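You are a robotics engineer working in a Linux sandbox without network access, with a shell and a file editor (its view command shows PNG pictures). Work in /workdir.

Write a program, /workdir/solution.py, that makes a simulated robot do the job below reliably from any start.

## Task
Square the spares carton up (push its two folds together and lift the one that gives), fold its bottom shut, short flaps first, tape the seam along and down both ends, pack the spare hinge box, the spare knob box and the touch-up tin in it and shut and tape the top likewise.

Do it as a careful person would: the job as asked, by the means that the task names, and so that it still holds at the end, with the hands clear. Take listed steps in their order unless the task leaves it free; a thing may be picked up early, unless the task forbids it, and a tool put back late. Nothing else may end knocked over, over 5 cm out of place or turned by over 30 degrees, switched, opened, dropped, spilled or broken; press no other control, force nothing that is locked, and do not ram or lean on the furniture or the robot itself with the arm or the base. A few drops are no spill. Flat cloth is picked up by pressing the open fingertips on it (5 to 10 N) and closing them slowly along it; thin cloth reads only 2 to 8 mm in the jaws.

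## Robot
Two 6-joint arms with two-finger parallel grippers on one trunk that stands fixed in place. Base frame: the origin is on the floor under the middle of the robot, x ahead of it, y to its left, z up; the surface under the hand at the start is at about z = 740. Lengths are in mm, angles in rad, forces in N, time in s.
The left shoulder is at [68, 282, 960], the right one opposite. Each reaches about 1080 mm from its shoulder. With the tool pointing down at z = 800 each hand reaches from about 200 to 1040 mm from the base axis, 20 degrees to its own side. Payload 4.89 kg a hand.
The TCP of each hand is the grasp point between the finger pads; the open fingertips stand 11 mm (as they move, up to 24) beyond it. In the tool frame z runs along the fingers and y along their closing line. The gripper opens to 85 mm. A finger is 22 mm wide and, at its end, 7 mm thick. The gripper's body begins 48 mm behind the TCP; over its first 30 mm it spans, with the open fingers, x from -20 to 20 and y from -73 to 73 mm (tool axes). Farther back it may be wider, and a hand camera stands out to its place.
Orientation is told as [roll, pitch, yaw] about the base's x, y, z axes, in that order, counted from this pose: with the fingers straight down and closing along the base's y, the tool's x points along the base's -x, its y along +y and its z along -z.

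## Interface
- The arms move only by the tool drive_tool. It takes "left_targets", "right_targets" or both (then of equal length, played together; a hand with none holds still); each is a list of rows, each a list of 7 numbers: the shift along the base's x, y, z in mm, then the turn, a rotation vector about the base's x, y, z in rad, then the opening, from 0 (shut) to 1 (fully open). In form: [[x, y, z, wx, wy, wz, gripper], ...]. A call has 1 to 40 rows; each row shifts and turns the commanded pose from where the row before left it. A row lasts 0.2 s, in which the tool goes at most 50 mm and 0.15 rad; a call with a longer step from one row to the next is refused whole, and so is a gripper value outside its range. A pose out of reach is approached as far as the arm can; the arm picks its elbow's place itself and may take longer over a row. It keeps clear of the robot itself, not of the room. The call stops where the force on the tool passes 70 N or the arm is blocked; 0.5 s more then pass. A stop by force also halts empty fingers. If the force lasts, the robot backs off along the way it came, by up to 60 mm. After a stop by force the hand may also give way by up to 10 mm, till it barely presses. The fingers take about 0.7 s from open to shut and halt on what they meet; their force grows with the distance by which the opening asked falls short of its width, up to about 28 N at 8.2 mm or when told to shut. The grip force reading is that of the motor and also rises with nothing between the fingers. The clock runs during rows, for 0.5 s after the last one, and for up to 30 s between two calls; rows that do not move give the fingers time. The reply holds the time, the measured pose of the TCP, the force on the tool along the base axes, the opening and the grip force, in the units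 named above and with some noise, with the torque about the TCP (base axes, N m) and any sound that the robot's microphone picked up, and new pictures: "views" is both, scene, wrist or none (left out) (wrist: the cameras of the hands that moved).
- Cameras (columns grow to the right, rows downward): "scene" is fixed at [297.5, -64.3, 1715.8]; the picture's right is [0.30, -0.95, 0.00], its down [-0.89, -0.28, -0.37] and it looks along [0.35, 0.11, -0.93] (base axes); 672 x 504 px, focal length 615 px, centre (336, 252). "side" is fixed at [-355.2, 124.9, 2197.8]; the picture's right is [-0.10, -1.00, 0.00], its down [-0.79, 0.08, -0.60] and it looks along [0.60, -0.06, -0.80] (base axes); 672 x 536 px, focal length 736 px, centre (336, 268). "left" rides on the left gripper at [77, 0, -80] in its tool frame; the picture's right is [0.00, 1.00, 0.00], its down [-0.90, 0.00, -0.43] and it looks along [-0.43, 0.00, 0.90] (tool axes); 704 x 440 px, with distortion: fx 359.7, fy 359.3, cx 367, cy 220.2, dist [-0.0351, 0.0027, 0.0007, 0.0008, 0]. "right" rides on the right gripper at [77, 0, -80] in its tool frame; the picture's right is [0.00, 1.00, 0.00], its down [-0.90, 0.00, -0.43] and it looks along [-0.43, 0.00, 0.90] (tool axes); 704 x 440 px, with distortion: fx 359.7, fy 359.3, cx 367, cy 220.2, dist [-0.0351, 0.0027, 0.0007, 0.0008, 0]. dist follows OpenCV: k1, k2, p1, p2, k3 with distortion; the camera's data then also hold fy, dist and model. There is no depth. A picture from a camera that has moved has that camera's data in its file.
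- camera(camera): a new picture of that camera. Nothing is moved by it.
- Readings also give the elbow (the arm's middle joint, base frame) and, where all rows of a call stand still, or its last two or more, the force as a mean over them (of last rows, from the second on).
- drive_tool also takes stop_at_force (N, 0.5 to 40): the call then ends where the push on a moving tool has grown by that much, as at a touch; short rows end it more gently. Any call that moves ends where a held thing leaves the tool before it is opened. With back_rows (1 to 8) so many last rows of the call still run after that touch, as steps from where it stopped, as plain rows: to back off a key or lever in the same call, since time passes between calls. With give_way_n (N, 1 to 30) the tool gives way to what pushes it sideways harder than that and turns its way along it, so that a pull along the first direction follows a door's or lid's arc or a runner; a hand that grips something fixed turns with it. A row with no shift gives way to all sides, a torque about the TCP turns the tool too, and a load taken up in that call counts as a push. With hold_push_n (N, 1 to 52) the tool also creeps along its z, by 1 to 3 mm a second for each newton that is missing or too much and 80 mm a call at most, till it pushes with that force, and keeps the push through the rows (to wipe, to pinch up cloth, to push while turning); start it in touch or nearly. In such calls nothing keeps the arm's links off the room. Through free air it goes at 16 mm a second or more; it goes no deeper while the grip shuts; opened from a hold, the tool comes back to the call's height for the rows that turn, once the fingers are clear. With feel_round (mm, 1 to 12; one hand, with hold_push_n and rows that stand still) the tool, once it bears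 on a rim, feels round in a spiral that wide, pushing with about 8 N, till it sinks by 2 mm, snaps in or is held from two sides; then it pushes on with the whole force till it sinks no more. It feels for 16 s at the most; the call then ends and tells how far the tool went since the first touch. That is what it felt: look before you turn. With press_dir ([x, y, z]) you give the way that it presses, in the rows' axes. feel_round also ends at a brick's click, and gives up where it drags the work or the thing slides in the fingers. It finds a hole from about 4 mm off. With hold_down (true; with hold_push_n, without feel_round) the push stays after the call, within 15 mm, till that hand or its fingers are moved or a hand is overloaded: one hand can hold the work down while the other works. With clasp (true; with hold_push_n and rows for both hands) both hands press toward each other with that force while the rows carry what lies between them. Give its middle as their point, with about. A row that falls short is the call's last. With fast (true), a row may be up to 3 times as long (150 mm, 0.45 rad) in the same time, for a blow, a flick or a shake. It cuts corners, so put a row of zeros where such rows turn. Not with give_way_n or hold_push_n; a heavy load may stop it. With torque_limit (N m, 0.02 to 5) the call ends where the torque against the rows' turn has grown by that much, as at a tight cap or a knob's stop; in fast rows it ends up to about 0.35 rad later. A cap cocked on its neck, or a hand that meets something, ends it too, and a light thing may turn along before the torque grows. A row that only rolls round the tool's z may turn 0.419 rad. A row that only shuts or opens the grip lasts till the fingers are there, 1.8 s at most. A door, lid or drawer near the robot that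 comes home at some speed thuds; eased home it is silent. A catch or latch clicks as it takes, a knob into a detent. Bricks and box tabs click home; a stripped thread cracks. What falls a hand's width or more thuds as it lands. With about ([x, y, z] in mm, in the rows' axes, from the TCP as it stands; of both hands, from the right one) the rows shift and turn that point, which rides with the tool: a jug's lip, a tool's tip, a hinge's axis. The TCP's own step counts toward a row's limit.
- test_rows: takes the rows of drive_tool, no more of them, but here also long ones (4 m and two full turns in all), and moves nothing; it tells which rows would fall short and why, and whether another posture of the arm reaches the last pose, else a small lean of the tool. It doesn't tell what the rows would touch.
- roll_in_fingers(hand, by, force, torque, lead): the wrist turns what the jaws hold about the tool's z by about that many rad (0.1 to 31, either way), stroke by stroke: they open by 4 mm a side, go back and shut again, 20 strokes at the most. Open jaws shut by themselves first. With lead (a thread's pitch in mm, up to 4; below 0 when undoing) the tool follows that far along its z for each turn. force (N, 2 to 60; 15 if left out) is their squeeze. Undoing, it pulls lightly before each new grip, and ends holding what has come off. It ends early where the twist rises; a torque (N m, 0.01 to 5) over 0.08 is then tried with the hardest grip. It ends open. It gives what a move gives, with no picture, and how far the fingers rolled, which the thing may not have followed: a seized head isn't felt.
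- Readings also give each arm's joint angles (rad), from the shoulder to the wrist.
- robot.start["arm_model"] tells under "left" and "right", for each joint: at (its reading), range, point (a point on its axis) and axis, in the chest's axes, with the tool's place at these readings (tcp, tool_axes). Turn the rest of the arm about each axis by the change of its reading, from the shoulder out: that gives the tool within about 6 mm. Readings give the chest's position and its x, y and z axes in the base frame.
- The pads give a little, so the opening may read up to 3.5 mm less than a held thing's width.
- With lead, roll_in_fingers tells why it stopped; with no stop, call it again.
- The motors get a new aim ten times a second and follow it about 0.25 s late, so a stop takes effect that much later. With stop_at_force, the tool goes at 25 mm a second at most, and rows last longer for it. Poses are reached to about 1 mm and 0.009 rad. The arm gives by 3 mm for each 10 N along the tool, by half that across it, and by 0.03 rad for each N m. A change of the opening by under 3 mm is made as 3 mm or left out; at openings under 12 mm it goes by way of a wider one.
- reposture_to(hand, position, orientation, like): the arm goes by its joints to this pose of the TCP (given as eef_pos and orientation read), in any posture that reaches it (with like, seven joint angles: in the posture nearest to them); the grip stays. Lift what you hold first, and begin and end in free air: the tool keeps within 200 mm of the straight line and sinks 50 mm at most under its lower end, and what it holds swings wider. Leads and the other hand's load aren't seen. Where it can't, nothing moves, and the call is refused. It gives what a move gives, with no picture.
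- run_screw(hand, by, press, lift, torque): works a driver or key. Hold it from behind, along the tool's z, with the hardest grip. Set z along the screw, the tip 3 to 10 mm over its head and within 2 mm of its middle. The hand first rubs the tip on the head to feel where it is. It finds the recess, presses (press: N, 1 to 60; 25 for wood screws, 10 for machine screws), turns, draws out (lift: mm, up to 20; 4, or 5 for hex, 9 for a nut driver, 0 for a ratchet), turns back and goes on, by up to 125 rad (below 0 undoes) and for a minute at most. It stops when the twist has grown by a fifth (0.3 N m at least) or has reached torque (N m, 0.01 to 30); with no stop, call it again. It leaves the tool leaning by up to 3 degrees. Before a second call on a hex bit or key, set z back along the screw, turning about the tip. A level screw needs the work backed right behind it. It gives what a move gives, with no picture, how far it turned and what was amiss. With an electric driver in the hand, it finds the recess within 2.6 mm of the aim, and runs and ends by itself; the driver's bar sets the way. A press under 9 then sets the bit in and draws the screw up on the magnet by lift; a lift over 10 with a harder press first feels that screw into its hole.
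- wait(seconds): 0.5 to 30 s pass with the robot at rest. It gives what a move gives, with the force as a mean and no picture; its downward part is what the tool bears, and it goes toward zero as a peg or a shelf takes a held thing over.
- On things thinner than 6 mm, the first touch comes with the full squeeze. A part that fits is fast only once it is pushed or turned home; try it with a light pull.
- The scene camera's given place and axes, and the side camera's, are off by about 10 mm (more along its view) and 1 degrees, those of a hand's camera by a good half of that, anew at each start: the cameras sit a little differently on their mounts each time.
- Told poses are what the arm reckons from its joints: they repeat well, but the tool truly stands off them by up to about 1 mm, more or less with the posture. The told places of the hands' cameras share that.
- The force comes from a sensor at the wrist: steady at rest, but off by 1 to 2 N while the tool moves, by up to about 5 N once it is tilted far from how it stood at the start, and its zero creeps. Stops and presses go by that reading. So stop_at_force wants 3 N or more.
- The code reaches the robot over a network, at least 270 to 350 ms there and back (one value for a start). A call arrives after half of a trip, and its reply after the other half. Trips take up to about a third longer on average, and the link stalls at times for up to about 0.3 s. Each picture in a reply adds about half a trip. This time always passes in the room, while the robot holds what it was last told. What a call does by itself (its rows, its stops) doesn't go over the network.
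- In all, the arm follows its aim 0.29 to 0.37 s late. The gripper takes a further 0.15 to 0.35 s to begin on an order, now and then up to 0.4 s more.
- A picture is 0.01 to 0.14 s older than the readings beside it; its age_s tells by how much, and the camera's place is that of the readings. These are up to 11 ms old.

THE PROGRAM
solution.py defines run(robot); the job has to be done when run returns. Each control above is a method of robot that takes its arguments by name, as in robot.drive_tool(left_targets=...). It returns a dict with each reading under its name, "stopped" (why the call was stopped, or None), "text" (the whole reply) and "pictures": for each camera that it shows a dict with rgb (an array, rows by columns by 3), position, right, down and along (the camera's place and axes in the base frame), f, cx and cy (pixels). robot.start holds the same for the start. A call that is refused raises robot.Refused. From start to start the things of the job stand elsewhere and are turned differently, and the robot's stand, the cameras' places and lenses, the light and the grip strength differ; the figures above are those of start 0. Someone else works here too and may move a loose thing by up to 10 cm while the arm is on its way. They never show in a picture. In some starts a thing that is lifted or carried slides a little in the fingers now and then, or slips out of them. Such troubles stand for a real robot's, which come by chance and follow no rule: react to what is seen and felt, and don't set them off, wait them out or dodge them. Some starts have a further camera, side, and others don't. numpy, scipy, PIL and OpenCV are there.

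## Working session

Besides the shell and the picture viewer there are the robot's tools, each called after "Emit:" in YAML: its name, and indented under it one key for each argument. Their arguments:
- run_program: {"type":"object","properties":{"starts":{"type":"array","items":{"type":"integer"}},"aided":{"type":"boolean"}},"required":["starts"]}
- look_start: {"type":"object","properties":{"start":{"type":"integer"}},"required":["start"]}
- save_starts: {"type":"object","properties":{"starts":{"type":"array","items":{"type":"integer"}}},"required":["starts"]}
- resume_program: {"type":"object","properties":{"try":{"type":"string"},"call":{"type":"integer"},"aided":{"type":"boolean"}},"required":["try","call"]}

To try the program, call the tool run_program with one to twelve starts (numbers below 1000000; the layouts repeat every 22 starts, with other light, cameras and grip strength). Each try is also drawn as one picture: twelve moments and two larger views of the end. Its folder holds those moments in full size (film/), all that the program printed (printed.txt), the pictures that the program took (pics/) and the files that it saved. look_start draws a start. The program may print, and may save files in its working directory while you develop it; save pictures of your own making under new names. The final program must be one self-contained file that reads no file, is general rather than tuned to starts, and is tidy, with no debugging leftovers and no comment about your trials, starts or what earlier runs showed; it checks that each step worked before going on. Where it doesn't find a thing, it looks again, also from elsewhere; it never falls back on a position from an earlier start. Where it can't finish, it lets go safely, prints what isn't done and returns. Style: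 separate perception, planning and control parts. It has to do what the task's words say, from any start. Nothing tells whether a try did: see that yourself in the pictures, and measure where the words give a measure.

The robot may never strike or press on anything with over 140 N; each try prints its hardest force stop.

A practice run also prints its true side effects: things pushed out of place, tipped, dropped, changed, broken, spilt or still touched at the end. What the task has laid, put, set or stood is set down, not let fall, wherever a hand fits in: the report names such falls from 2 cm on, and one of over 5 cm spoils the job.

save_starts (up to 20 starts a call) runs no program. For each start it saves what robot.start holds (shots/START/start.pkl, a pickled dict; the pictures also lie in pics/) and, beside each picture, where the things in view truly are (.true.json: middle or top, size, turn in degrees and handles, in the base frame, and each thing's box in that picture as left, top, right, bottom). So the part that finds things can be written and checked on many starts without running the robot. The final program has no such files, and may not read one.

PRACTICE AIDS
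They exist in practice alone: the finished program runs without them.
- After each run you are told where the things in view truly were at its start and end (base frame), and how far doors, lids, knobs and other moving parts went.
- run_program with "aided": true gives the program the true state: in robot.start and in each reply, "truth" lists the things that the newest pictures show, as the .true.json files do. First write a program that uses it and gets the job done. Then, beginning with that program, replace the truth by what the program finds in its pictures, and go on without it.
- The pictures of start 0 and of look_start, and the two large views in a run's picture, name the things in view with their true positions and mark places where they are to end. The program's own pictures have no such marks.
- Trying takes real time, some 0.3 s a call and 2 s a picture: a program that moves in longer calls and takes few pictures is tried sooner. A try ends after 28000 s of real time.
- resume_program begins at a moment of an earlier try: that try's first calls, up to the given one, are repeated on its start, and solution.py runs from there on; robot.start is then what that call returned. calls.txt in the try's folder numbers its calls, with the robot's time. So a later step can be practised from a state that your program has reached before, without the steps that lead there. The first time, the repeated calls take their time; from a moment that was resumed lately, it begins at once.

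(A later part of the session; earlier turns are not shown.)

```bash
cd /workdir && cat src/c_planning.py
```

```text
# ======================================================================================
# Planning: kinematics and clearance
# ======================================================================================

JOINT_RANGE = np.array([[-2.967, 2.967], [-1.658, 1.955], [0.035, 2.862],
                        [-1.152, 4.765], [0.05, 2.967], [-3.054, 3.054]])
RIGHT_BASE = np.array([60.0, -420.0, 960.0])  # the left arm is the right one's mirror image
MIRROR = np.diag([1.0, -1.0, 1.0])
UPPER_ARM, FOREARM, WRIST_LINK, TOOL_LENGTH = 425.0, 392.0, 100.0, 242.0
SIDE_STEPS = (138.0, -131.0, 127.0)  # sideways offsets at the shoulder, elbow and wrist
FLANGE = np.array([[-1.0, 0, 0], [0, 0, 1], [0, 1, 0]])


def _about_x(a):
    c, s = math.cos(a), math.sin(a)
    return np.array([[1, 0, 0], [0, c, -s], [0, s, c]])


def _about_y(a):
    c, s = math.cos(a), math.sin(a)
    return np.array([[c, 0, s], [0, 1, 0], [-s, 0, c]])


def _about_z(a):
    c, s = math.cos(a), math.sin(a)
    return np.array([[c, -s, 0], [s, c, 0], [0, 0, 1]])


def arm_points(hand, q):
    """The corners of the arm's chain from its base to the TCP, and the tool's axes."""
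    plane = _about_z(q[0])
    upper = plane @ _about_y(q[1])
    fore = upper @ _about_y(q[2])
    wrist = fore @ _about_y(-q[3])
    R = wrist @ _about_x(-q[4]) @ _about_y(q[5]) @ FLANGE
    side = plane[:, 1]
    points = np.cumsum([RIGHT_BASE, side * SIDE_STEPS[0], upper[:, 2] * UPPER_ARM, side * SIDE_STEPS[1],
                        fore[:, 2] * FOREARM, side * SIDE_STEPS[2], wrist[:, 0] * WRIST_LINK,
                        R[:, 2] * TOOL_LENGTH], axis=0)
    return (points @ MIRROR, MIRROR @ R @ MIRROR) if hand == "left" else (points, R)


def joints_for(hand, pose):
    """The six joint angles that reach a pose with the elbow up, or None."""
    p, R = (MIRROR @ pose.p, MIRROR @ pose.R @ MIRROR) if hand == "left" else pose[:2]
    wrist = p - R[:, 2] * TOOL_LENGTH - RIGHT_BASE
    radius, side = math.hypot(wrist[0], wrist[1]), sum(SIDE_STEPS)
    if radius <= side:
        return None
    q0 = math.atan2(wrist[1], wrist[0]) - math.asin(side / radius)
    wrist, M = _about_z(-q0) @ wrist, _about_z(-q0) @ R @ FLANGE.T
    q4 = math.acos(np.clip(M[1, 1], -1, 1))
    pitch, q5 = math.atan2(-M[0, 1], -M[2, 1]), math.atan2(-M[1, 0], M[1, 2])
    x, z = wrist[0] - WRIST_LINK * math.cos(pitch), wrist[2] + WRIST_LINK * math.sin(pitch)
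    bend = (x * x + z * z - UPPER_ARM ** 2 - FOREARM ** 2) / (2 * UPPER_ARM * FOREARM)
    if abs(bend) > 1:
        return None
    q2 = math.acos(bend)
    q1 = math.atan2(x, z) - math.atan2(FOREARM * math.sin(q2), UPPER_ARM + FOREARM * bend)
    middle = JOINT_RANGE[3].mean()
    return np.array([q0, q1, q2, middle + wrap(q1 + q2 - pitch - middle), q4, q5])


def joint_margin(q):
    """How far the nearest joint is from the end of its range."""
    if q is None:
        return -1.0
    return float(min((q - JOINT_RANGE[:, 0]).min(), (JOINT_RANGE[:, 1] - q).min()))


def reaches(hand, *poses, margin=0.15):
    return all(joint_margin(joints_for(hand, pose)) >= margin for pose in poses)


def balls(a, b, radius, count):
    """A row of spheres (x, y, z, radius) from one point to another."""
    return np.column_stack([np.linspace(a, b, count), np.full(count, float(radius))])


def hand_balls(g):
    """Spheres round the gripper and its camera, in the tool's frame."""
    finger, link = 42.5 * g + 4, 39 + 11 * g
    return np.vstack([balls((0, 0, -255), (0, 0, -105), 45, 5),
                      balls((0, -link, -58), (0, link, -58), 23, 4),
                      balls((45, 0, -88), (80, 0, -88), 27, 2),
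                      balls((0, finger, -25), (0, finger, 4), 12, 3),
                      balls((0, -finger, -25), (0, -finger, 4), 12, 3)])


def arm_balls(hand, q, g, load=None):
    """Spheres round an arm from its upper arm on; a load's spheres are given in the tool's frame."""
    points, R = arm_points(hand, q)
    tool = hand_balls(g) if load is None else np.vstack([hand_balls(g), load])
    tool[:, :3] = points[-1] + tool[:, :3] @ R.T
    return np.vstack([balls(points[1], points[2], 58, 9), balls(points[2], points[3], 60, 3),
                      balls(points[3], points[4], 44, 10), balls(points[4], points[5], 49, 4),
                      balls(points[5], points[6], 48, 3), tool])


TRUNK = np.vstack([balls((0, 0, 900), (20, 0, 1450), 50, 10), balls((60, -80, 1480), (60, 80, 1480), 75, 4),
                   balls((60, -330, 850), (60, 330, 850), 55, 12)])


class Block(NamedTuple):
    """A box to keep clear of."""
    middle: np.ndarray
    R: np.ndarray
    half: np.ndarray

    @staticmethod
    def on(site, low, high):
        low, high = np.array(low, float), np.array(high, float)
        return Block(site.world((low + high) / 2), site.R, (high - low) / 2)

    def gap(self, spheres):
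        d = np.abs((spheres[:, :3] - self.middle) @ self.R) - self.half
        outside = np.linalg.norm(np.maximum(d, 0), axis=1) + np.minimum(d.max(axis=1), 0)
        return float((outside - spheres[:, 3]).min())


def balls_gap(a, b):
    return float((np.linalg.norm(a[:, None, :3] - b[None, :, :3], axis=2) - a[:, None, 3] - b[None, :, 3]).min())


def furniture(table):
    """The leaflet, the rack behind it and the cabinet, placed from the table's near corner."""
    slope = math.atan2(96, 265)
    leaflet = Block(table.at(440, 340 + 48 + 20, 132 - 7), table.R @ _about_x(-slope), np.array([260, 21, 141]))
    return [leaflet, Block.on(table, (180, 420, 0), (700, 600, 230)),
            Block.on(table, (-20, 850, 0), (900, 1300, 260)),
            Block.on(table, (-800, 415, -740), (-110, 1300, 160))]


def clearance(joints, openings, blocks, loads=None):
    """The smallest gap from the arms to each other, the trunk and the blocks.

    A joint near the end of its range counts as a small gap, too.
    """
    gaps, arms = [], []
    for hand, q in joints.items():
        gaps.append(150 * joint_margin(q))
        if q is not None:
            arms.append(arm_balls(hand, q, openings[hand], (loads or {}).get(hand)))
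            gaps += [block.gap(arms[-1]) for block in blocks] + [balls_gap(arms[-1][9:], TRUNK)]
    if len(arms) == 2:
        gaps.append(balls_gap(*arms))
    return min(gaps)


def pose_clearance(poses, blocks, loads=None):
    return clearance({hand: joints_for(hand, pose) for hand, pose in poses.items()},
                     {hand: 1.0 if pose.g is None else pose.g for hand, pose in poses.items()}, blocks, loads)


def rest_pose(hand):
    """Out of the way, high at the robot's side."""
    side = 1 if hand == "left" else -1
    return Pose(np.array([430.0, side * 520.0, 1170.0]), TOOL_DOWN)


def plan_travel(start, goal, openings, blocks, loads):
    """Poses for both hands that lead through free air, by the joints, to the goal poses.

    start holds both hands' poses, goal those of the hands that are to move.
    """
    def raised(poses, height):
        lifted = {hand: poses[hand].moved(Z * height) for hand in goal}
        return {hand: pose if reaches(hand, pose) else poses[hand] for hand, pose in lifted.items()}

    if not all(reaches(hand, pose, margin=0.03) for hand, pose in goal.items()):
        raise Trouble("a pose is out of reach")
    rest = {hand: rest_pose(hand) for hand in goal}
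    options = [[], [raised(goal, 80)], [raised(start, 80)], [raised(start, 80), raised(goal, 80)],
               [raised(start, 180), raised(goal, 180)], [rest], [raised(start, 100), rest, raised(goal, 100)]]
    options += [[{hand: rest[hand]}, {other: goal[other]}] for hand in goal for other in goal if other != hand]
    options += [[{other: goal[other]}] for other in goal if len(goal) == 2]

    def sweep(vias):
        now, states = {hand: joints_for(hand, start[hand]) for hand in HANDS}, []
        for via in [*vias, goal]:
            then = {**now, **{hand: joints_for(hand, pose) for hand, pose in via.items()}}
            if any(q is None for q in [*now.values(), *then.values()]):
                return []
            count = 1 + int(max(np.abs(then[hand] - now[hand]).max() for hand in HANDS) / 0.12)
            states += [{hand: now[hand] + (then[hand] - now[hand]) * k / count for hand in HANDS}
                       for k in range(1, count + 1)]
            now = then
        return states

    ends = min(clearance({hand: joints_for(hand, poses[hand]) for hand in HANDS}, openings, blocks, loads)
               for poses in (start, {**start, **goal}))
    best_gap, best = -5.0 + min(ends, 0.0), None
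    for vias in options:
        states = sweep(vias)
        gap = min((clearance(state, openings, blocks, loads) for state in states), default=-math.inf)
        if gap > best_gap:
            best_gap, best = gap, states
        if best_gap >= min(25.0, ends - 2.0):
            break
    if best is None:
        raise Trouble("no free way for the arms")
    path = [{hand: arm_points(hand, state[hand]) for hand in goal} for state in best[:-1]]
    return [{hand: Pose(points[-1], R, goal[hand].g) for hand, (points, R) in step.items()} for step in path] + [goal]


# ======================================================================================
# Planning: where the hands go in each step
# ======================================================================================

ENDS = (("left", -1.0), ("right", 1.0))  # which hand works at which end of the carton
SIDES = (("left", 1.0), ("right", -1.0))  # ... and at which of its long sides


def tip_length(g):
    """How far the fingertips stand beyond the TCP at an opening."""
    return float(np.interp(g, [0.2, 0.4, 0.6, 0.8, 1.0], [24, 23, 21, 17, 11]))


def tips_on(point, normal, R, g):
    """The pose in which the fingertips' leading edge touches a surface at this point."""
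    edge = 11 * np.clip(-6 * (normal @ R[:, 0]), -1, 1)
    return Pose(point - R[:, 2] * tip_length(g) - R[:, 0] * edge, R, g)


def leaning(out, lean):
    """Fingers down, with the wrist leaning outward and the camera on the outer side."""
    return axes(-Z * math.cos(lean) - out * math.sin(lean), out)


def fold_poses(flat, gap=0.0, height=0.0, right_lean=rad(1)):
    """The fingers' flanks beside the two folds of the flat carton."""
    reach = {"left": LENGTH / 2, "right": LENGTH / 2 + WIDTH - 10 * math.tan(right_lean - rad(1))}
    poses = {}
    for hand, sign in ENDS:
        R = leaning(flat.e1 * sign, right_lean if hand == "right" else rad(1))
        tip = flat.at(sign * (reach[hand] + gap), 0, 2 + height)
        poses[hand] = Pose(tip - R[:, 2] * 23 + R[:, 0] * 11, R, 0.4)
    return poses


def opening_poses(site, angle, squeeze=0.0, ease=0.0):
    """The right hand behind the rising fold and the left at the other, with the end walls at this many degrees."""
    flat = fold_poses(site)
    fold = site.at(LENGTH / 2 + WIDTH * math.cos(rad(angle)), 0, 4 + WIDTH * math.sin(rad(angle)))
    R = turn(site.e2, -rad(np.interp(angle, [25, 90, 150], [0, 42, 55]))) @ flat["right"].R
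    aside, overlap = np.interp(angle, [6, 45], [11.5, 14]), np.interp(angle, [6, 45], [14, 10])
    right = Pose(fold + R[:, 0] * (aside - squeeze) - R[:, 2] * (overlap + ease), R, 0.4)
    tilt = turn(site.e2, -rad(np.interp(angle, [30, 100], [0, 30])))
    heel = -Z * 23 - site.e1 * 11
    left = Pose(flat["left"].p + heel - tilt @ heel + site.e1 * squeeze, tilt @ flat["left"].R, 0.4)
    return {"left": left, "right": right}


CLASP_LEAN = rad(32)
CLASP_SWING = (rad(52), rad(-38))  # where a quarter turn of the hands begins and ends
CARRY_SWING = rad(18)


def clasp_poses(site, height, swing, gaps=(0.0, 0.0), back=0.0):
    """Both hands' fingertips on the middles of the end walls; swing leans them toward the robot."""
    up, poses = turn(site.e1, swing) @ Z, {}
    for (hand, sign), gap in zip(ENDS, gaps):
        out = site.e1 * sign
        R = axes(-up * math.cos(CLASP_LEAN) - out * math.sin(CLASP_LEAN), out)
        poses[hand] = tips_on(site.at(sign * (LENGTH / 2 + BOARD + gap), 0, height), out, R, 0.8).backed(back)
    return poses


def flap_tips(crease, out, angle, radius, lean, g, gap=0.0):
    """Fingertips on the outside of a flap that is bent inward by this many degrees from upright."""
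    along = Z * math.cos(rad(angle)) - out * math.sin(rad(angle))
    normal = out * math.cos(rad(angle)) + Z * math.sin(rad(angle))
    return tips_on(crease + along * radius + normal * (BOARD + gap), normal, leaning(out, lean), g)


def short_flap_poses(site, middle, angle, gap=0.0):
    """Both hands on the short flaps; middle is the height of the middle of the walls."""
    lean = rad(np.interp(angle, [120, 170], [25, 0]))
    return {hand: flap_tips(site.at(sign * LENGTH / 2, 0, middle + SHORT_CREASE), site.e1 * sign,
                            angle, 55, lean, 0.6, gap) for hand, sign in ENDS}


def long_flap_poses(site, middle, angle, gap=0.0):
    """Both hands on the faces of the long flaps, in line with each other."""
    return {hand: flap_tips(site.at(0, sign * WIDTH / 2, middle + LONG_CREASE), site.e2 * sign,
                            angle, 58, rad(25), 1.0, gap) for hand, sign in SIDES}


def flap_edge_pose(site, middle, side, angle, gap=0.0):
    """Fingertips on the top edge of the far (side 1) or near (side -1) long flap, bent by this many degrees."""
    out = site.e2 * side
    along = Z * math.cos(rad(angle)) - out * math.sin(rad(angle))
    normal = out * math.cos(rad(angle)) + Z * math.sin(rad(angle))
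    edge = site.at(0, side * WIDTH / 2, middle + LONG_CREASE) + along * (FLAP + gap) + normal * BOARD
    R = leaning(out, rad(np.interp(angle, [0, 90], [8, 24])))
    return Pose(edge - R[:, 2] * tip_length(1.0), R, 1.0)


def short_hold_pose(site, middle, gap=0.0):
    """The right hand's open fingers, one on each short flap, clear of the far long flap."""
    return tips_on(site.at(0, -48, middle + SHORT_CREASE + BOARD + gap), Z, leaning(-site.e2, rad(14)), 1.0)


def seam_hold_pose(site, middle, gap=0.0):
    """The left hand's fingers, one on each long flap, near the left end."""
    return tips_on(site.at(-70, 0, middle + HALF_SHUT + gap), Z, leaning(-site.e1, rad(45)), 0.8)


def side_hold_pose(site, middle, gap=0.0):
    """The left hand's fingers on the far long flap, out of the tape gun's way."""
    out = site.e2 * math.cos(rad(35)) - site.e1 * math.sin(rad(35))
    return tips_on(site.at(0, 68, middle + HALF_SHUT + gap), Z, leaning(out, rad(38)), 0.15)


GUN_SLANT = rad(48)  # the hand leans back over the handle, which then rests against the palm
GUN_IN_TOOL = axes(-Z * math.cos(GUN_SLANT) + X * math.sin(GUN_SLANT), X).T
GUN_BALLS = np.vstack([balls((-140, -16.5, 0), (-30, -16.5, 0), 18, 5), balls(ROLL, ROLL, 58, 1),
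                       balls((60, -30, -15), (135, -40, -15), 18, 4)])
GUN_LOAD = np.column_stack([(GUN_BALLS[:, :3] - HANDLE) @ GUN_IN_TOOL.T, GUN_BALLS[:, 3]])
TILT_FIRST, TILT_LAST = 65.0, -10.0  # degrees, at the end wall where the tape begins and where it ends
TAPE_LEG = 66.0


def gun_grasp_pose(gun):
    return Pose(gun.world(HANDLE + Z * GUN_HEIGHT), gun.R @ GUN_IN_TOOL.T)


def taping_pose(site, along, height, tilt):
    """The right hand's pose with the gun upright over the seam and its roller's middle at this place."""
    slope = rad(50 + tilt)
    nose = site.e1 * math.cos(slope) - Z * math.sin(slope)
    back = site.e1 * math.sin(slope) + Z * math.cos(slope)
    gun = np.column_stack([nose, back, np.cross(nose, back)])
    return Pose(site.at(along, 0, height) + gun @ (HANDLE - ROLLER), gun @ GUN_IN_TOOL.T, 0.0)


def item_grasp_pose(place, item, height=0.0):
    """From above across the item's width; place.e1 runs along its length, on the camera's side."""
    return Pose(place.at(0, 0, item.height - 13 + height), axes(-Z, place.e1))


def packing_place(site, item):
    """Where an item lies in the carton, turned so that the hand and its camera fit between the walls."""
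    a, b, yaw = {HINGE_BOX: (-44, -27, 90), KNOB_BOX: (44, -31, 90), TIN: (4, 43, -90)}[item]
    return site.shifted(a, b, rad(yaw))


def parking_place(table, index):
    """A free place on the strip of table to the left of the leaflet."""
    return table.shifted(90, 680 - 90 * index, math.pi)


CAMERA_PLACE = np.array([77.0, 0.0, -80.0])  # of a hand's camera, in the tool's frame
CAMERA_AXES = axes((-0.43, 0.0, 0.903), Y)


def look_pose(eye, target, right):
    """The pose that puts the hand's camera at eye, looking at target, with this way to the picture's right."""
    R = axes(target - eye, right) @ CAMERA_AXES.T
    return Pose(eye - R @ CAMERA_PLACE, R, 1.0)


def _turning_gaps(site, blocks):
    first, last = CLASP_SWING
    yield pose_clearance(fold_poses(site, 12), blocks)
    yield pose_clearance(clasp_poses(site, HALF_WIDE, first, (15, 85), 30), blocks)
    for height, swing in ((HALF_OPEN, first), (HALF_OPEN, last), (HALF_SHUT, last), (HALF_OPEN, CARRY_SWING)):
        yield pose_clearance(clasp_poses(site, height, swing, (15, 15), 50), blocks)
        yield pose_clearance(clasp_poses(site, height, swing), blocks)


def _taping_gaps(site, blocks):
    loads, wall = {"right": GUN_LOAD}, LENGTH / 2 + BOARD + ROLLER_RADIUS
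    for middle in (HALF_OPEN, HALF_SHUT):
        top = middle + HALF_SHUT
        for along, height in ((-wall, top + 12), (-wall, top - TAPE_LEG)):
            yield 15 + pose_clearance({"left": side_hold_pose(site, middle),
                                       "right": taping_pose(site, along, height, TILT_LAST)}, blocks, loads)
        yield pose_clearance({"left": seam_hold_pose(site, middle),
                              "right": taping_pose(site, wall + 25, top - TAPE_LEG, TILT_FIRST)}, blocks, loads)
        yield pose_clearance(clasp_poses(site, middle, CARRY_SWING, (15, 15), 50), blocks)
        yield pose_clearance(short_flap_poses(site, middle, 0, 15), blocks)
    yield pose_clearance(long_flap_poses(site, HALF_OPEN, 0, 15), blocks)
    yield pose_clearance({"left": flap_edge_pose(site, HALF_SHUT, 1, 90)}, blocks)


def choose_site(table, gaps, yaws):
    """The place near the table's front edge that leaves the arms the most room in the given poses."""
    blocks, best_gap, best = furniture(table), -math.inf, None
    for along in range(160, 480, 20):
        for yaw in yaws:
            site, least = table.shifted(along, 140, rad(yaw)), math.inf
            for gap in gaps(site, blocks):
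                least = min(least, gap)
                if least <= best_gap:
                    break
            else:
                best_gap, best = least, site
    if best_gap < 0:
        raise Trouble("no room to work on the table")
    return best


def choose_sites(table):
    """Where the carton is squared and turned over, and where it is folded, packed and taped."""
    return choose_site(table, _turning_gaps, (-20, -27, -34)), choose_site(table, _taping_gaps, (0, 4, 8, -4))
```

```bash
cd /workdir && cat src/d_control.py
```

```text
# ======================================================================================
# Control: moving the arms
# ======================================================================================

class Slipped(Trouble):
    """A held thing left the fingers."""


class Arms:
    """Drives the hands through absolute poses and keeps the newest readings."""

    def __init__(self, robot):
        self.robot, self.reply = robot, robot.start
        self.aim = {hand: self.pose(hand) for hand in HANDS}
        self.blocks = []  # what travel keeps clear of
        self.loads = {}  # hand -> spheres round what it holds
        self.heard = ""

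    def pose(self, hand):
        R = Rotation.from_euler("xyz", self.reply[hand + "_orientation"]).as_matrix() @ TOOL_DOWN
        return Pose(np.array(self.reply[hand + "_eef_pos"], float), R, min(1.0, max(0.0, self.width(hand) / 85)))

    def width(self, hand):
        return float(self.reply[hand + "_width"])

    def force(self, hand):
        return np.array(self.reply[hand + "_contact_force"], float)

    def forget_aims(self, hands=HANDS):
        for hand in hands:
            self.aim[hand] = self.pose(hand).opened(self.aim[hand].g)

    def _steps(self, path, step, twist):
        """The path cut into steps that are short enough for one row each."""
        now, steps = {hand: self.aim[hand] for hand in path[0]}, []
        for poses in path:
            shifts = {hand: pose.p - now[hand].p for hand, pose in poses.items()}
            turns = {hand: turn_between(now[hand].R, pose.R) for hand, pose in poses.items()}
            count = max(1, *(math.ceil(np.linalg.norm(v) / step) for v in shifts.values()),
                        *(math.ceil(np.linalg.norm(v) / twist) for v in turns.values()))
            for k in range(1, count + 1):
                steps.append({hand: Pose(now[hand].p + shifts[hand] * k / count,
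                                         Rotation.from_rotvec(turns[hand] * k / count).as_matrix() @ now[hand].R,
                                         now[hand].g if pose.g is None else pose.g) for hand, pose in poses.items()})
            now = steps[-1]
        return steps

    def _drive(self, steps, options):
        targets = {}
        for hand in steps[0]:
            poses = [self.aim[hand]] + [poses[hand] for poses in steps]
            targets[hand + "_targets"] = [
                [round(float(v), 6) for v in (*(b.p - a.p), *turn_between(a.R, b.R), b.g)]
                for a, b in zip(poses, poses[1:])]
        self.reply = self.robot.drive_tool(**targets, **options)
        self.heard += str(self.reply.get("heard") or "")
        self.aim.update(steps[-1])
        return self.reply["stopped"]

    def move(self, path, step=45.0, twist=0.14, settle=0, touch=None):
        """Goes in straight lines through one or more sets of poses {hand: pose}.

        settle adds rows at rest, over which the force is averaged. With touch, the move ends
        where the push has grown by that much; the result tells whether it did.
        """
        steps = self._steps(path if isinstance(path, list) else [path], step, twist)
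        steps += [steps[-1]] * settle
        options = {} if touch is None else {"stop_at_force": touch}
        while steps:
            stopped = self._drive(steps[:40], options)
            if not stopped:
                steps = steps[40:]
                continue
            self.forget_aims()
            if "as much as was asked" in stopped:
                return True
            if "left the tool" not in stopped:
                raise Trouble(stopped)
            if any(f"({hand} hand)" in stopped for hand in self.loads):
                raise Slipped("a held thing left the fingers")
            reached = np.argmin([sum(np.linalg.norm(pose.p - self.aim[hand].p) for hand, pose in poses.items())
                                 for poses in steps[:40]])
            steps = self._steps(steps[reached:], step, twist)
        for hand in HANDS:
            if np.linalg.norm(self.pose(hand).p - self.aim[hand].p) > 25:
                self.forget_aims([hand])
                raise Trouble(f"the {hand} hand fell short")
        return False

    def shift(self, hand, by, **how):
        return self.move({hand: self.aim[hand].moved(by)}, **how)

    def grip(self, hand, g):
        self.move({hand: self.aim[hand].opened(g)}, settle=1)

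    def travel(self, goal, also=()):
        """Goes through free air to the poses, round the known blocks and those in also."""
        openings = {hand: max(self.aim[hand].g, goal.get(hand, self.aim[hand]).g or 0.0) for hand in HANDS}
        path = plan_travel(self.aim, goal, openings, [*self.blocks, *also], self.loads)
        self.move(path, step=30.0 if self.loads else 45.0, settle=2)
        self.forget_aims(goal)

    def rest(self, *hands, also=()):
        self.travel({hand: rest_pose(hand) for hand in hands or HANDS}, also)

    def press_down(self, hand, pose, push):
        """Goes to the pose and on downward until the hand pushes with this force; tells how deep it got."""
        free = self.force(hand)
        self.move({hand: pose}, step=8, settle=2)
        for _ in range(8):
            missing = push - (self.force(hand)[2] - free[2])
            if missing < 1:
                break
            self.shift(hand, -Z * min(0.6 * missing, 3.0), settle=2)
        return pose.p[2] - self.pose(hand).p[2]


# ======================================================================================
# Control: the carton
# ======================================================================================

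def carton_block(site, height, margin=0.0):
    half = np.array([LENGTH / 2 + BOARD + margin, HALF_WIDE + margin, 0])
    return Block.on(site, -half, half + Z * height)


def raised(poses, height):
    return {hand: pose.moved(Z * height) for hand, pose in poses.items()}


def pinch_force(arms, site, free):
    """How hard the hands push toward each other along the carton."""
    return np.mean([sign * (arms.force(hand) - free[hand]) @ site.e1 for hand, sign in ENDS])


def slide_flat(arms, flat, site):
    """Takes the flat carton between the hands by its two folds and slides it to the site."""
    leans = [rad(lean) for lean in range(1, -32, -4)
             if reaches("right", *(fold_poses(flat, 14, height, rad(lean))["right"] for height in (0, 50)), margin=0.3)]
    if not leans:
        raise Trouble("the carton's far fold is out of reach")
    arms.travel(fold_poses(flat, 14, 50, leans[0]))
    if arms.move(fold_poses(flat, 14, 0, leans[0]), step=10, touch=6):
        arms.move(raised(arms.aim, 60))
        raise Trouble("a hand came down on something beside the carton")
    arms.move(fold_poses(flat, -1, 0, leans[0]), step=4, settle=1)
    arms.move([fold_poses(flat.towards(site, k / 8), -1, 0, leans[0]) for k in range(1, 9)], step=15)
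    if leans[0] < 0:
        arms.move([fold_poses(site, 6, 0, leans[0]), fold_poses(site, 6)], step=4)
    arms.move(fold_poses(site, 3), settle=3)


def square_up(arms, site):
    """Pushes the folds together and lifts the one that gives, past square so that it stays near it."""
    free = {hand: arms.force(hand) for hand in HANDS}
    squeeze = 1.0
    arms.move(fold_poses(site, -squeeze), step=2, settle=2)
    for lift in range(2, 16, 2):
        if pinch_force(arms, site, free) < 24:
            squeeze += 1.2
        poses = fold_poses(site, -squeeze)
        arms.move({"left": poses["left"], "right": poses["right"].moved(Z * lift)}, step=1, settle=2)
        trace("squeeze", arms)
    if pinch_force(arms, site, free) < 6:
        arms.move([fold_poses(site, 10, 14), fold_poses(site, 10, 90)], step=15)
        raise Trouble("the folds were not between the hands")
    arms.move([opening_poses(site, 12, 3), opening_poses(site, 20, 1)]
              + [opening_poses(site, angle) for angle in range(30, 101, 10)], step=10)
    trace("100", arms, True)
    left = arms.aim["left"]
    arms.move([{"left": left.moved(-site.e1 * 25 + Z * 8)}, {"left": left.moved(-site.e1 * 100 + Z * 100)}], step=25)
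    arms.move([{"right": opening_poses(site, angle)["right"]} for angle in (110, 120, 130)], step=10, touch=12)
    trace("130", arms, True)
    arms.move([{"right": opening_poses(site, angle, ease=np.interp(angle, [50, 130], [6, 0]))["right"]}
               for angle in range(120, 49, -10)], step=15)
    arms.shift("right", site.e1 * 40 + Z * 60)


def clasp(arms, site, height, swing, gaps=(15.0, 15.0)):
    """Clasps the carton by its end walls; returns how far the hands are told to go into them."""
    arms.travel(clasp_poses(site, height, swing, gaps, 70), [carton_block(site, height * 2 - 60)])
    arms.move(clasp_poses(site, height, swing, gaps), step=25, settle=3)
    free = {hand: arms.force(hand) for hand in HANDS}
    arms.move(clasp_poses(site, height, swing, (6, 6)), step=10)
    for depth in np.arange(2.0, 8.0):
        arms.move(clasp_poses(site, height, swing, (-depth, -depth)), step=3, settle=2)
        if pinch_force(arms, site, free) > 8:
            trace("clasp %g" % depth, arms)
            return depth
    arms.move([clasp_poses(site, height, swing, gaps), clasp_poses(site, height, swing, gaps, 70)], step=15)
    raise Trouble("the carton was not between the hands")


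def set_carton_down(arms, site, height, swing, depth):
    arms.move(clasp_poses(site, height + 6, swing, (-depth, -depth)), step=10, settle=2)
    trace("over", arms)
    landed = arms.move(clasp_poses(site, height - 8, swing, (-depth, -depth)), step=2, touch=5)
    height = arms.pose("left").p[2] - clasp_poses(site, 0, swing)["left"].p[2]
    trace("down %s %.1f" % (landed, height), arms)
    arms.move(clasp_poses(site, height, swing, (15, 15)), step=4)
    arms.move(clasp_poses(site, height, swing, (15, 15), 70), step=25)
    if not landed:
        raise Trouble("the carton did not meet the table where it should")


def quarter_turn(arms, start, site, height_before, height_after, gaps=(15.0, 15.0)):
    """Rolls the carton away from the robot onto its next face, and sets it down at the site."""
    first, last = CLASP_SWING
    depth = clasp(arms, start, height_before, first, gaps)
    path = []
    for angle in np.linspace(0, math.pi / 2, 10):
        clear = height_before * math.cos(angle) + height_after * math.sin(angle) + 14
        path.append(clasp_poses(start.towards(site, angle / (math.pi / 2)), clear, first - angle, (-depth, -depth)))
    arms.move(path, step=18, twist=0.09)
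    set_carton_down(arms, site, height_after, last, depth)


def carry_carton(arms, start, site, height):
    """Moves the standing carton to another site, just clear of the table."""
    depth = clasp(arms, start, height, CARRY_SWING)
    arms.move([clasp_poses(start.towards(site, k / 6), height + 8, CARRY_SWING, (-depth, -depth)) for k in range(7)],
              step=15, twist=0.07)
    set_carton_down(arms, site, height, CARRY_SWING, depth)


def fold_short_flaps(arms, site, middle, overbend):
    """Bends both short flaps in by this many degrees; they spring back by about two fifths of it."""
    standing = carton_block(site, middle + HALF_OPEN)
    arms.travel(raised(short_flap_poses(site, middle, 0, 14), 70), [standing])
    arms.move(short_flap_poses(site, middle, 0, 14), step=25)
    arms.move([short_flap_poses(site, middle, angle) for angle in np.linspace(0, overbend, 11)], step=12, settle=2)
    trace("short", arms, True)
    arms.move([short_flap_poses(site, middle, angle, 3) for angle in np.linspace(overbend, 50, 6)], step=15)
    arms.move(raised(arms.aim, 80))
    trace("short off", arms, True)


def fold_long_flaps_together(arms, site, middle):
    """Folds both long flaps at once, so that their pushes cancel. The short ones must lie flat by themselves."""
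    arms.travel(raised(long_flap_poses(site, middle, 0, 14), 70), [carton_block(site, middle + HALF_OPEN)])
    arms.move(long_flap_poses(site, middle, 0, 14), step=25)
    arms.move([long_flap_poses(site, middle, angle) for angle in range(0, 91, 10)], step=8, settle=2)
    trace("long", arms, True)
    arms.move([long_flap_poses(site, middle, angle, 2) for angle in (75, 60, 45, 30)], step=15)
    arms.move(raised(arms.aim, 60))
    trace("long off", arms, True)


def fold_long_flap(arms, site, middle, hand, side):
    """Leans on the flap's edge, so that the carton can't slide, and draws it over."""
    arms.move({hand: flap_edge_pose(site, middle, side, 0, 8)}, step=25, settle=3)
    free = arms.force(hand)
    for depth in np.arange(1.0, 9.0, 1.5):
        arms.move({hand: flap_edge_pose(site, middle, side, 0, -depth)}, step=3, settle=2)
        if arms.force(hand)[2] - free[2] > 8:
            break
    trace("edge %g" % depth, arms, True)
    for angles in ((5, 10, 15), (22, 30), (40, 50), (60, 70, 80, 90)):
        arms.move([{hand: flap_edge_pose(site, middle, side, angle, -np.interp(angle, [20, 70], [depth, 0]))}
                   for angle in angles], step=6, settle=2)
        trace("long %g" % angles[-1], arms, True)


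def fold_long_flaps_in_turn(arms, site, middle):
    standing = carton_block(site, middle + HALF_OPEN)
    arms.travel({"left": flap_edge_pose(site, middle, 1, 0, 50), "right": short_hold_pose(site, middle, 110)}, [standing])
    arms.move({"right": short_hold_pose(site, middle, 45)}, step=25, settle=2)
    arms.move({"right": short_hold_pose(site, middle, -4)}, step=8, settle=2)
    trace("short held", arms, True)
    fold_long_flap(arms, site, middle, "left", 1)
    arms.move({"right": short_hold_pose(site, middle, 115)}, step=25)
    arms.move([{"left": flap_edge_pose(site, middle, 1, angle, -6).moved(Z * 6)} for angle in (75, 60, 45)]
              + [{"left": flap_edge_pose(site, middle, 1, 20, 60)}], step=15)
    trace("far off", arms, True)
    arms.move({"right": flap_edge_pose(site, middle, -1, 0, 40)}, step=25)
    fold_long_flap(arms, site, middle, "right", -1)
    arms.move([{"right": flap_edge_pose(site, middle, -1, angle, -6).moved(Z * 6)} for angle in (75, 60, 45)]
              + [{"right": flap_edge_pose(site, middle, -1, 20, 60)}], step=15)
    trace("near off", arms, True)


# ======================================================================================
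# Control: the things to pack
# ======================================================================================

def pick_item(arms, item, place):
    grasp = item_grasp_pose(place, item)
    arms.travel({"left": grasp.moved(Z * 70).opened(1.0)})
    arms.move({"left": grasp}, step=20)
    arms.grip("left", (item.width - 5) / 85)
    trace("grip", arms)
    if abs(arms.width("left") - item.width + 1) > 3:
        raise Trouble(f"the {item.name} is not between the fingers")
    arms.loads["left"] = balls((-item.length / 2 + 26, 0, 5), (item.length / 2 - 26, 0, 5), 32, 3)
    arms.shift("left", Z * 70, step=25)


def put_item(arms, item, place, floor, hover, also=()):
    grasp = item_grasp_pose(place, item, floor)
    arms.travel({"left": grasp.moved(Z * hover)}, also)
    arms.move({"left": grasp.moved(Z * 10)}, step=15, settle=2)
    trace("over", arms)
    landed = arms.move({"left": grasp.moved(-Z * 5)}, step=2, touch=3)
    trace("put %s" % landed, arms)
    del arms.loads["left"]
    arms.grip("left", (item.width + 9) / 85)
    arms.move({"left": grasp.moved(Z * hover)}, step=25)


# ======================================================================================
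# Control: the tape gun
# ======================================================================================

def pick_gun(arms, gun):
    grasp = gun_grasp_pose(gun)
    arms.travel({"right": grasp.backed(70).opened(0.6)})
    arms.move({"right": grasp}, step=15)
    arms.grip("right", 0.0)
    trace("gun", arms)
    if abs(arms.width("right") - HANDLE_WIDTH) > 3:
        raise Trouble("the tape gun's handle is not between the fingers")
    arms.loads["right"] = GUN_LOAD
    arms.shift("right", Z * 90, step=20)


def put_gun(arms, gun, also):
    grasp = gun_grasp_pose(gun)
    arms.travel({"right": grasp.moved(Z * 90)}, also)
    arms.move({"right": grasp.moved(Z * 12)}, step=15, settle=2)
    arms.move({"right": grasp.moved(-Z * 4)}, step=2, touch=4)
    trace("gun down", arms)
    del arms.loads["right"]
    arms.grip("right", 0.6)
    arms.move({"right": grasp.backed(70)}, step=20)


def tape_seam(arms, site, middle):
    """Lays one strip from the right end wall over the seam and down the left one, and cuts it."""
    top, end, push = middle + HALF_SHUT, LENGTH / 2 + BOARD, 4.5
    block = carton_block(site, top + 60)
    free = {}
    for tilt in (TILT_LAST, TILT_FIRST):
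        arms.travel({"right": taping_pose(site, end + 40, top + 110, tilt)}, [block])
        arms.move({"right": arms.aim["right"]}, settle=3)
        free[tilt] = arms.force("right")
    arms.move({"right": taping_pose(site, end + 40, top - TAPE_LEG, TILT_FIRST)}, step=25)
    arms.travel({"left": seam_hold_pose(site, middle, 85)}, [block])
    held = arms.press_down("left", seam_hold_pose(site, middle, -6), 17)
    trace("seam held %.1f" % held, arms, True)

    def roll(points, tilt, settle=2):
        arms.move([{"right": taping_pose(site, along, height, tilt)} for along, height in points], step=4, settle=settle)

    def amend(normal, tilt):
        felt = (arms.force("right") - free[tilt]) @ normal
        print("[%.1f" % felt, (arms.force("right") - free[tilt]) @ site.R, (arms.reply.get("heard") or "") + "]", end=" ")
        return float(np.clip((felt - push) * 0.7, -2.5, 2.5))

    along, low = end + ROLLER_RADIUS + 6, top - TAPE_LEG
    roll([(along, low)], TILT_FIRST)
    for _ in range(12):
        change = amend(site.e1, TILT_FIRST)
        if abs(change) < 0.8:
            break
        along += change
        roll([(along, low)], TILT_FIRST)
    trace("wall %.1f" % along, arms, True)
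    for height in np.linspace(low, top - 6, 4)[1:]:
        roll([(along, height)], TILT_FIRST)
        along += amend(site.e1, TILT_FIRST)
    bend = ROLLER_RADIUS - 2
    corner = along - bend
    for angle in np.radians([0, 25, 50, 75, 90]):
        roll([(corner + bend * math.cos(angle), top + bend * math.sin(angle))], TILT_FIRST)
        bend += amend(site.e1 * math.cos(angle) + Z * math.sin(angle), TILT_FIRST) / 2
    height = top + bend
    for place in (115, 100, 80, 60):
        height += amend(Z, TILT_FIRST)
        roll([(place, height)], TILT_FIRST)
    trace("top %.1f" % height, arms, True)
    arms.shift("left", Z * 30, step=10)
    arms.move({"left": side_hold_pose(site, middle, 30)}, step=20, twist=0.1, settle=2)
    trace("left up", arms, True)
    arms.press_down("left", side_hold_pose(site, middle), 14)
    trace("side held", arms, True)
    arms.move([{"right": taping_pose(site, 60 - 60 * k / 10, height, TILT_FIRST + (TILT_LAST - TILT_FIRST) * k / 10)}
               for k in range(1, 11)], twist=0.06, settle=2)
    for place in (-30, -70, -112):
        height += amend(Z, TILT_LAST)
        roll([(place, height)], TILT_LAST)
    bend = ROLLER_RADIUS - 2
    along = -(end + bend)
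    roll([(along + bend - bend * math.sin(a), height - bend + bend * math.cos(a)) for a in np.linspace(0, math.pi / 2, 5)]
         + [(along, height - 16)], TILT_LAST)
    trace("edge", arms, True)
    for height in np.linspace(top - 12, low, 5)[1:]:
        along -= amend(-site.e1, TILT_LAST)
        roll([(along, height)], TILT_LAST)
    trace("leg %.1f" % along, arms, True)
    arms.heard = ""
    for tilt in np.arange(TILT_LAST + 8, 25, 4):
        arms.move({"right": taping_pose(site, along, low, tilt)}, twist=0.04, settle=1)
        if "snap" in arms.heard:
            break
    trace("cut %g %s" % (tilt, arms.heard), arms, True)
    arms.move([{"right": taping_pose(site, along - 25, low + 5, tilt)}, {"right": taping_pose(site, along - 25, top + 40, tilt)}], step=15)
    arms.move({"left": side_hold_pose(site, middle, 30).backed(60)}, step=15)
```

```bash
cd /workdir && cat src/x_dev.py; for f in dev/f1.py dev/f3.py dev/f4.py dev/f5.py dev/f6.py; do echo "#### $f"; cat $f; done; cat dev/cam.py; cat /tmp/ld.py
```

```text
np.set_printoptions(precision=1,suppress=True,linewidth=200)
TRUTH={}; NCALL=[0]
def note(rep):
    for t in rep.get('truth') or []: TRUTH[t['name']]=t
    return rep.get('truth') or []
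SITE=[None]
def state(arms,cam='scene'):
    o=[]; seen={}
    for c in ([cam] if cam!='scene' else ['side','scene']):
        try: r=arms.robot.camera(camera=c)
        except Exception: continue
        for t in note(r): seen[t['name']]=t
        if 'spares carton' in seen: break
    for t in sorted(seen.values(),key=lambda t:t['name']):
        n=t['name'].replace('spares carton','').strip()
        if 'now' in t:
            k=''.join(w[0] for w in n.split())
            if k not in('bw','rw') and abs(t['now'])>1.5: o.append(k+'=%.0f'%t['now'])
        elif n=='':
            s=SITE[0]; o.append(f"c{s.local(t['centre']) if s else t['centre']} y{t['yaw']-(deg(s.yaw) if s else 0):.0f} t{t['tilt']}")
    return ' '.join(o)
def trace(tag,arms,truth=False):
    L=arms.reply; s=SITE[0]
    f=lambda h:(arms.force(h)@s.R if s else arms.force(h))
    print(tag,'t%.0f'%L['time_s'],*[f"|{h[0]} F{f(h)} e{(arms.pose(h).p-arms.aim[h].p)@(s.R if s else np.eye(3))} w{arms.width(h):.0f}" for h in HANDS], state(arms) if truth else '')
def true_site(name):
    t=TRUTH[name]; return Site(t['centre'],rad(t['yaw']))
def setup(robot,corner=(250,91)):
    arms=Arms(robot); note(robot.start); table=Site(corner,rad(-45)); arms.blocks=furniture(table)+[Block.on(table,(0,0,-30),(1500,1500,25))]
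    a,b=choose_sites(table)
    if PIN: a,b=[Site(p[:2],rad(p[2])) for p in PIN]
    return arms,table,a,b
PIN=None
#### dev/f1.py
def run(robot):
    arms,table,A,B=setup(robot); print(A.origin,deg(A.yaw),B.origin,deg(B.yaw))
    for i,item in enumerate((KNOB_BOX,TIN,HINGE_BOX)):
        p=true_site(item.name)
        if item.is_round: p=Site(p.origin,table.yaw+math.pi)
        if p.e1@X>0: p=p.shifted(0,0,math.pi)
        pick_item(arms,item,p); put_item(arms,item,parking_place(table,i),0,70)
    SITE[0]=A
    slide_flat(arms,true_site('spares carton'),A); trace('slid',arms,True)
    square_up(arms,A); trace('sq',arms,True)
    quarter_turn(arms,A,A,HALF_WIDE,HALF_OPEN,(20,85)); trace('stood',arms,True)
    SITE[0]=B
    carry_carton(arms,A,B,HALF_OPEN); trace('carried',arms,True)
    fold_flaps(arms,B,HALF_OPEN,125)
#### dev/f3.py
PIN=[(575.3,-36.3,-65),(561.1,-22.1,-37)]
def run(robot):
    arms,table,A,B=setup(robot); SITE[0]=B
    fold_short_flaps(arms,B,HALF_OPEN,168); fold_long_flaps_together(arms,B,HALF_OPEN)
    t=TRUTH['spares carton']; C=Site(t['centre'],rad(t['yaw'])).shifted(0,86.75); print('carton',B.local(C.origin),deg(C.yaw-B.yaw)); SITE[0]=C
    gun=Site((976,-327),rad(55))
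    arms.blocks.append(carton_block(C,HALF_OPEN*2-30)); pick_gun(arms,gun); arms.blocks.pop()
    tape_seam(arms,C,HALF_OPEN)
    put_gun(arms,gun,[carton_block(C,200)])
    print([t['name'] for t in note(robot.camera(camera='scene'))])
#### dev/f4.py
PIN=[(575.3,-36.3,-65),(561.1,-22.1,-37)]
def run(robot):
    arms,table,A,B=setup(robot); C=SITE[0]=B.shifted(-.9,-.2); arms.loads['right']=GUN_LOAD; arms.aim['right']=arms.aim['right'].opened(0)
    gun=Site((976,-327),rad(55))
    tape_seam(arms,C,HALF_OPEN)
    put_gun(arms,gun,[carton_block(C,200)])
    print([t['name'] for t in note(robot.camera(camera='scene'))])
#### dev/f5.py
PIN=[(575.3,-36.3,-65),(561.1,-22.1,-37)]
def run(robot):
    arms,table,A,B=setup(robot); C=SITE[0]=B.shifted(0,0); blk=[carton_block(C,200)]
    arms.travel({'left':look_pose(C.at(-290,30,340),C.at(-130,0,140),C.e2),'right':look_pose(C.at(290,-60,340),C.at(130,0,140),-C.e2)},blk)
    print([t for t in note(robot.camera(camera='left')) if 'tape' in t['name']]); robot.camera(camera='right')
    SITE[0]=A; carry_carton(arms,C,A,HALF_OPEN); trace('carried',arms,True)
    quarter_turn(arms,A,A,HALF_OPEN,HALF_WIDE); trace('q1',arms,True)
    quarter_turn(arms,A,A,HALF_WIDE,HALF_SHUT); trace('q2',arms,True)
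    SITE[0]=B; carry_carton(arms,A,B,HALF_SHUT); trace('carried',arms,True)
    blk=[carton_block(B,HALF_SHUT+HALF_OPEN)]
    arms.rest('right',also=blk)
    for i,item in ((2,HINGE_BOX),(1,TIN),(0,KNOB_BOX)):
        arms.blocks+=blk; pick_item(arms,item,parking_place(table,i)); arms.blocks.pop()
        put_item(arms,item,packing_place(B,item),7 if not item.is_round else 3.5,215,blk)
        r=note(robot.camera(camera='left')); print([(t['name'],B.local(t['centre']),t['tilt']) for t in r if t['name']==item.name],state(arms))
#### dev/f6.py
PIN=[(575.3,-36.3,-65),(561.1,-22.1,-37)]
def run(robot):
    arms,table,A,B=setup(robot); C=SITE[0]=B.shifted(-.9,-.2); arms.loads['right']=GUN_LOAD; arms.aim['right']=arms.aim['right'].opened(0)
    top=190.5; T=70
    def go(a,h,**k): arms.move({'right':taping_pose(C,a,h,T)},step=4,settle=2); f=(arms.force('right')-free)@C.R; print('%.1f %.0f'%(a,h),f,arms.reply.get('heard') or '',end=' | '); return f[0]
    arms.move({'right':taping_pose(C,150,110,T)},settle=3); free=arms.force('right')
    a=137
    for want in (2,3,4,5,6,7):
        for _ in range(5):
            f=go(a,110)
            if f>want-.4: break
            a-=min(2,(want-f)*.8)
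        for h in (116,122): go(a,h)
        print()
        if 'rip' in arms.heard: break
        arms.move([{'right':taping_pose(C,a+6,122,T)},{'right':taping_pose(C,a+6,110,T)}],step=4)
    for h in range(128,186,6): go(a,h)
    print(); print(state(arms))
class Cam:
    def __init__(s,d):
        s.pos=np.array(d['position'],float); M=np.column_stack([d['right'],d['down'],d['along']]); u,_,vt=np.linalg.svd(M); s.R=u@vt
        s.K=np.array([[d['f'],0,d['cx']],[0,d.get('fy',d['f']),d['cy']],[0,0,1.]]); s.dist=np.array(d.get('dist',[0]*5),float); s.rgb=d.get('rgb')
    def px(s,P):
        P=np.asarray(P,float); c=(P.reshape(-1,3)-s.pos)@s.R; x=c[:,0]/c[:,2]; y=c[:,1]/c[:,2]; r2=x*x+y*y; k1,k2,p1,p2,k3=s.dist; k=1+k1*r2+k2*r2*r2
        return np.stack([s.K[0,0]*(x*k+2*p1*x*y+p2*(r2+2*x*x))+s.K[0,2], s.K[1,1]*(y*k+p1*(r2+2*y*y)+2*p2*x*y)+s.K[1,2]],-1).reshape(P.shape[:-1]+(2,))
    def ray(s,uv):
        n=cv2.undistortPoints(np.asarray(uv,float).reshape(-1,1,2),s.K,s.dist).reshape(-1,2); return np.c_[n,np.ones(len(n))]@s.R.T
    def hit(s,uv,z,n=Z):
        d=s.ray(uv); return s.pos+d*((z-s.pos@n)/(d@n))[:,None]
def load(path):
    d=json.load(open(path[:-4]+'.json')); d['rgb']=cv2.imread(path)[:,:,::-1].copy(); return Cam(d)
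def ortho(c,o,ex,ey,w,h,res):
    i,j=np.meshgrid(np.arange(w)-w/2,np.arange(h)-h/2); P=np.asarray(o,float)+res*(i[...,None]*ex+j[...,None]*ey); uv=c.px(P).astype(np.float32)
    return cv2.remap(c.rgb,uv[...,0],uv[...,1],cv2.INTER_CUBIC)
import numpy as np
for f in 'a_geometry c_planning d_control x_dev'.split(): exec(open(f'/workdir/src/{f}.py').read())
np.set_printoptions(precision=2,suppress=True,linewidth=200)
```

```bash
cd /workdir && ls runs | tail -5; tail -5 runs/033_start0/calls.txt; cat runs/033_start0/printed.txt | head -40; sed -n 1,3p runs/030_start0/calls.txt; sed -n 95,108p runs/030_start0/calls.txt; cat runs/030_start0/printed.txt | head -40
```

```text
029_start0
030_start0
031_start0
032_start0
033_start0
146 368.7 s drive_tool
147 370.5 s drive_tool
148 372.3 s drive_tool
149 374.1 s drive_tool
150 374.4 s camera
137.0 110 [ 0.8 -0.1 -0.2]  | 136.1 110 [ 2.5 -0.2 -0.2]  | 136.1 116 [ 1.1 -0.1 -0.6]  | 136.1 122 [ 0.8 -0.5 -0.5]  | 
136.1 110 [1.1 0.3 0.3]  | 134.6 110 [ 2.7 -0.1  0. ]  | 134.6 116 [ 2.8 -0.2  0. ]  | 134.6 122 [ 2.7  0.6 -1. ]  | 
134.6 110 [ 2.6 -0.3  0.1]  | 133.4 110 [ 3.1 -0.2  0.1]  | 132.7 110 [ 3.3 -0.   0.3]  | 132.2 110 [ 4.6 -0.1  0.6]  | 132.2 116 [ 3.7  0.  -0.8]  | 132.2 122 [ 3.5  0.3 -0.7]  | 
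132.2 110 [ 3.3 -0.3  0.7]  | 130.8 110 [4.  0.3 0. ]  | 130.1 110 [5.  0.3 0.7]  | 130.1 116 [ 4.6 -0.1 -0.6]  | 130.1 122 [ 4.7 -0.2 -0.6]  | 
130.1 110 [4.5 0.  0.5]  | 128.9 110 [ 6.1 -0.3  0.8]  | 128.9 116 [ 4.8 -0.1 -0.9]  | 128.9 122 [ 4.9 -0.2 -1.1]  | 
128.9 110 [6.3 0.1 0.7]  | 128.3 110 [ 6.3 -0.1  0.1]  | 127.8 110 [6.4 0.3 0.4]  | 127.3 110 [7.2 0.3 0.6]  | 127.3 116 [ 5.7 -0.1 -1.1]  | 127.3 122 [ 6.2  0.6 -0.8]  | 
127.3 128 [ 6.5 -0.2 -1.1]  | 127.3 134 [ 6.4  0.2 -1.1]  | 127.3 140 [ 5.8 -0.  -1.5]  | 127.3 146 [ 6.6 -0.4 -0.8] rip | 127.3 152 [ 5.8 -0.2 -1.5]  | 127.3 158 [ 6.   0.2 -1.2] rip | 127.3 164 [ 6.2  0.1 -1.1]  | 127.3 170 [ 6.1 -0.1 -1.1]  | 127.3 176 [ 6.1 -0.1 -1.3] rip | 127.3 182 [ 6.3  0.3 -1.1]  | 
c[ -1.2 -85.2 137. ] y1 t90 bbf=90 fbf=90 lbf=91 lw=88 rbf=90
1 4.6 s drive_tool
2 6.4 s drive_tool
3 9.1 s drive_tool
95 267.9 s drive_tool
96 269.8 s drive_tool
97 273.8 s drive_tool
98 275.6 s drive_tool
99 278.2 s drive_tool
100 283.5 s drive_tool
101 287.3 s drive_tool
102 288.9 s drive_tool
103 290.5 s drive_tool
104 290.8 s camera
105 293.6 s drive_tool
106 295.2 s drive_tool
107 296.8 s drive_tool
108 298.4 s drive_tool
seam held -2.4 t290 |l F[ 3.1 -0.5 18.9] e[0.6 0.3 8.3] w70 |r F[-0.5 -0.2 -2.4] e[ 0.  -0.5  0.6] w23 c[  0.8 -86.2 136. ] y0 t90 bbf=90 fbf=90 lbf=91 lw=88 rbf=90
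[0.9 [ 0.9 -0.5  0.5] ] [0.8 [ 0.8 -0.2  0.2] ] [2.0 [ 2.  -0.2  0.5] ] [2.6 [ 2.6 -0.3  0.8] ] [3.5 [ 3.5 -0.2  1. ] ] wall 133.4 t300 |l F[ 1.9 -1.1 19.1] e[0.7 0.6 8.2] w70 |r F[ 2.7 -0.4 -2. ] e[ 0.7 -0.5  0.1] w23 c[  0.8 -86.2 136. ] y0 t90 bbf=90 fbf=90 lbf=91 lw=88 rbf=90
[2.6 [ 2.6 -0.4 -0.4] ] [4.2 [ 4.2 -0.4 -0.1] ] [3.5 [ 3.5 -0.6  0.3] ] [3.6 [3.6 0.1 1.5] ] [0.6 [ 0.6 -0.1  0.3] ] [3.2 [ 2.8 -0.3  1.8] ] [4.8 [ 3.7 -0.4  4. ] rip] [4.3 [ 2.  -0.3  4.3] ] [4.3 [ 2.  -0.3  4.3] ] [4.2 [ 1.1 -0.7  4.2] ] [5.2 [1.5 0.1 5.2] ] [3.9 [ 1.2 -0.1  3.9] rip] top 198.2 t326 |l F[ 1.8 -0.8 18.8] e[0.6 0.6 8.2] w70 |r F[ 0.7 -0.3  3.1] e[-0.5 -1.6  0.9] w23 c[  0.2 -85.4 136. ] y0 t90 bbf=90 fbf=90 lbf=91 lw=88 rbf=90
left up t333 |l F[ 0.6 -0.6  0. ] e[-0.6  0.2 -0.2] w13 |r F[-0.2 -0.4 -2.2] e[-0.1  0.2  0.4] w23 c[  0.8 -86.2 136. ] y0 t90 bbf=90 fbf=90 lbf=91 lw=88 rbf=90
side held t340 |l F[-1.8 -0.6 16.4] e[-0.4  0.5  6.7] w13 |r F[-0.1 -0.3 -2.6] e[-0.5 -0.   0.6] w23 c[  0.8 -86.2 136. ] y0 t90 bbf=90 fbf=90 lbf=91 lw=88 rbf=90
[2.1 [ 1.1 -0.   2.1] rip, rip] [2.9 [ 1.1 -0.   2.9] ] [6.4 [1.4 0.  6.4] rip, rip] edge t362 |l F[-1.2 -0.2 16.1] e[-0.3  0.7  6.7] w13 |r F[-0.2 -0.5 -1.6] e[-0.9  0.8  0.8] w23 c[  0.2 -85.4 136. ] y0 t90 bbf=90 fbf=90 lbf=91 lw=88 rbf=90
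[-0.5 [0.5 0.4 0.2] ] [1.4 [-1.4  0.1  0.2] ] [3.1 [-3.1  0.1  0.1] ] [3.3 [-3.3 -0.3  0.6] rip] leg -127.0 t371 |l F[-0.4 -0.1 16. ] e[-0.2  0.7  6.7] w13 |r F[-4.8 -0.8 -1.2] e[-2.4  0.4  0.6] w23 c[  0.8 -86.2 136. ] y0 t90 bbf=90 fbf=90 lbf=91 lw=88 rbf=90
cut -2 snap t374 |l F[ 0.2 -0.1 15.9] e[0.  0.6 6.7] w13 |r F[-6.  -0.9 -1.6] e[-2.1  0.   0.8] w23 c[  0.8 -86.2 136. ] y0 t90 bbf=90 fbf=90 lbf=91 lw=88 rbf=90
gun down t402 |l F[0.6 0.4 1. ] e[0. 0. 0.] w13 |r F[-0.1 -0.4  0. ] e[0. 0. 0.] w23 
['spares carton', 'spare hinge box', 'spares carton inside', 'spare knob box', 'touch-up tin', 'spares carton back bottom flap', 'red tape gun', 'spares carton left bottom flap', 'spares carton back wall', 'spares carton front bottom flap', 'spares carton right bottom flap', 'spares carton left wall', 'spares carton right wall', 'spares carton back top flap', 'earplugs', 'spares carton left top flap']
```

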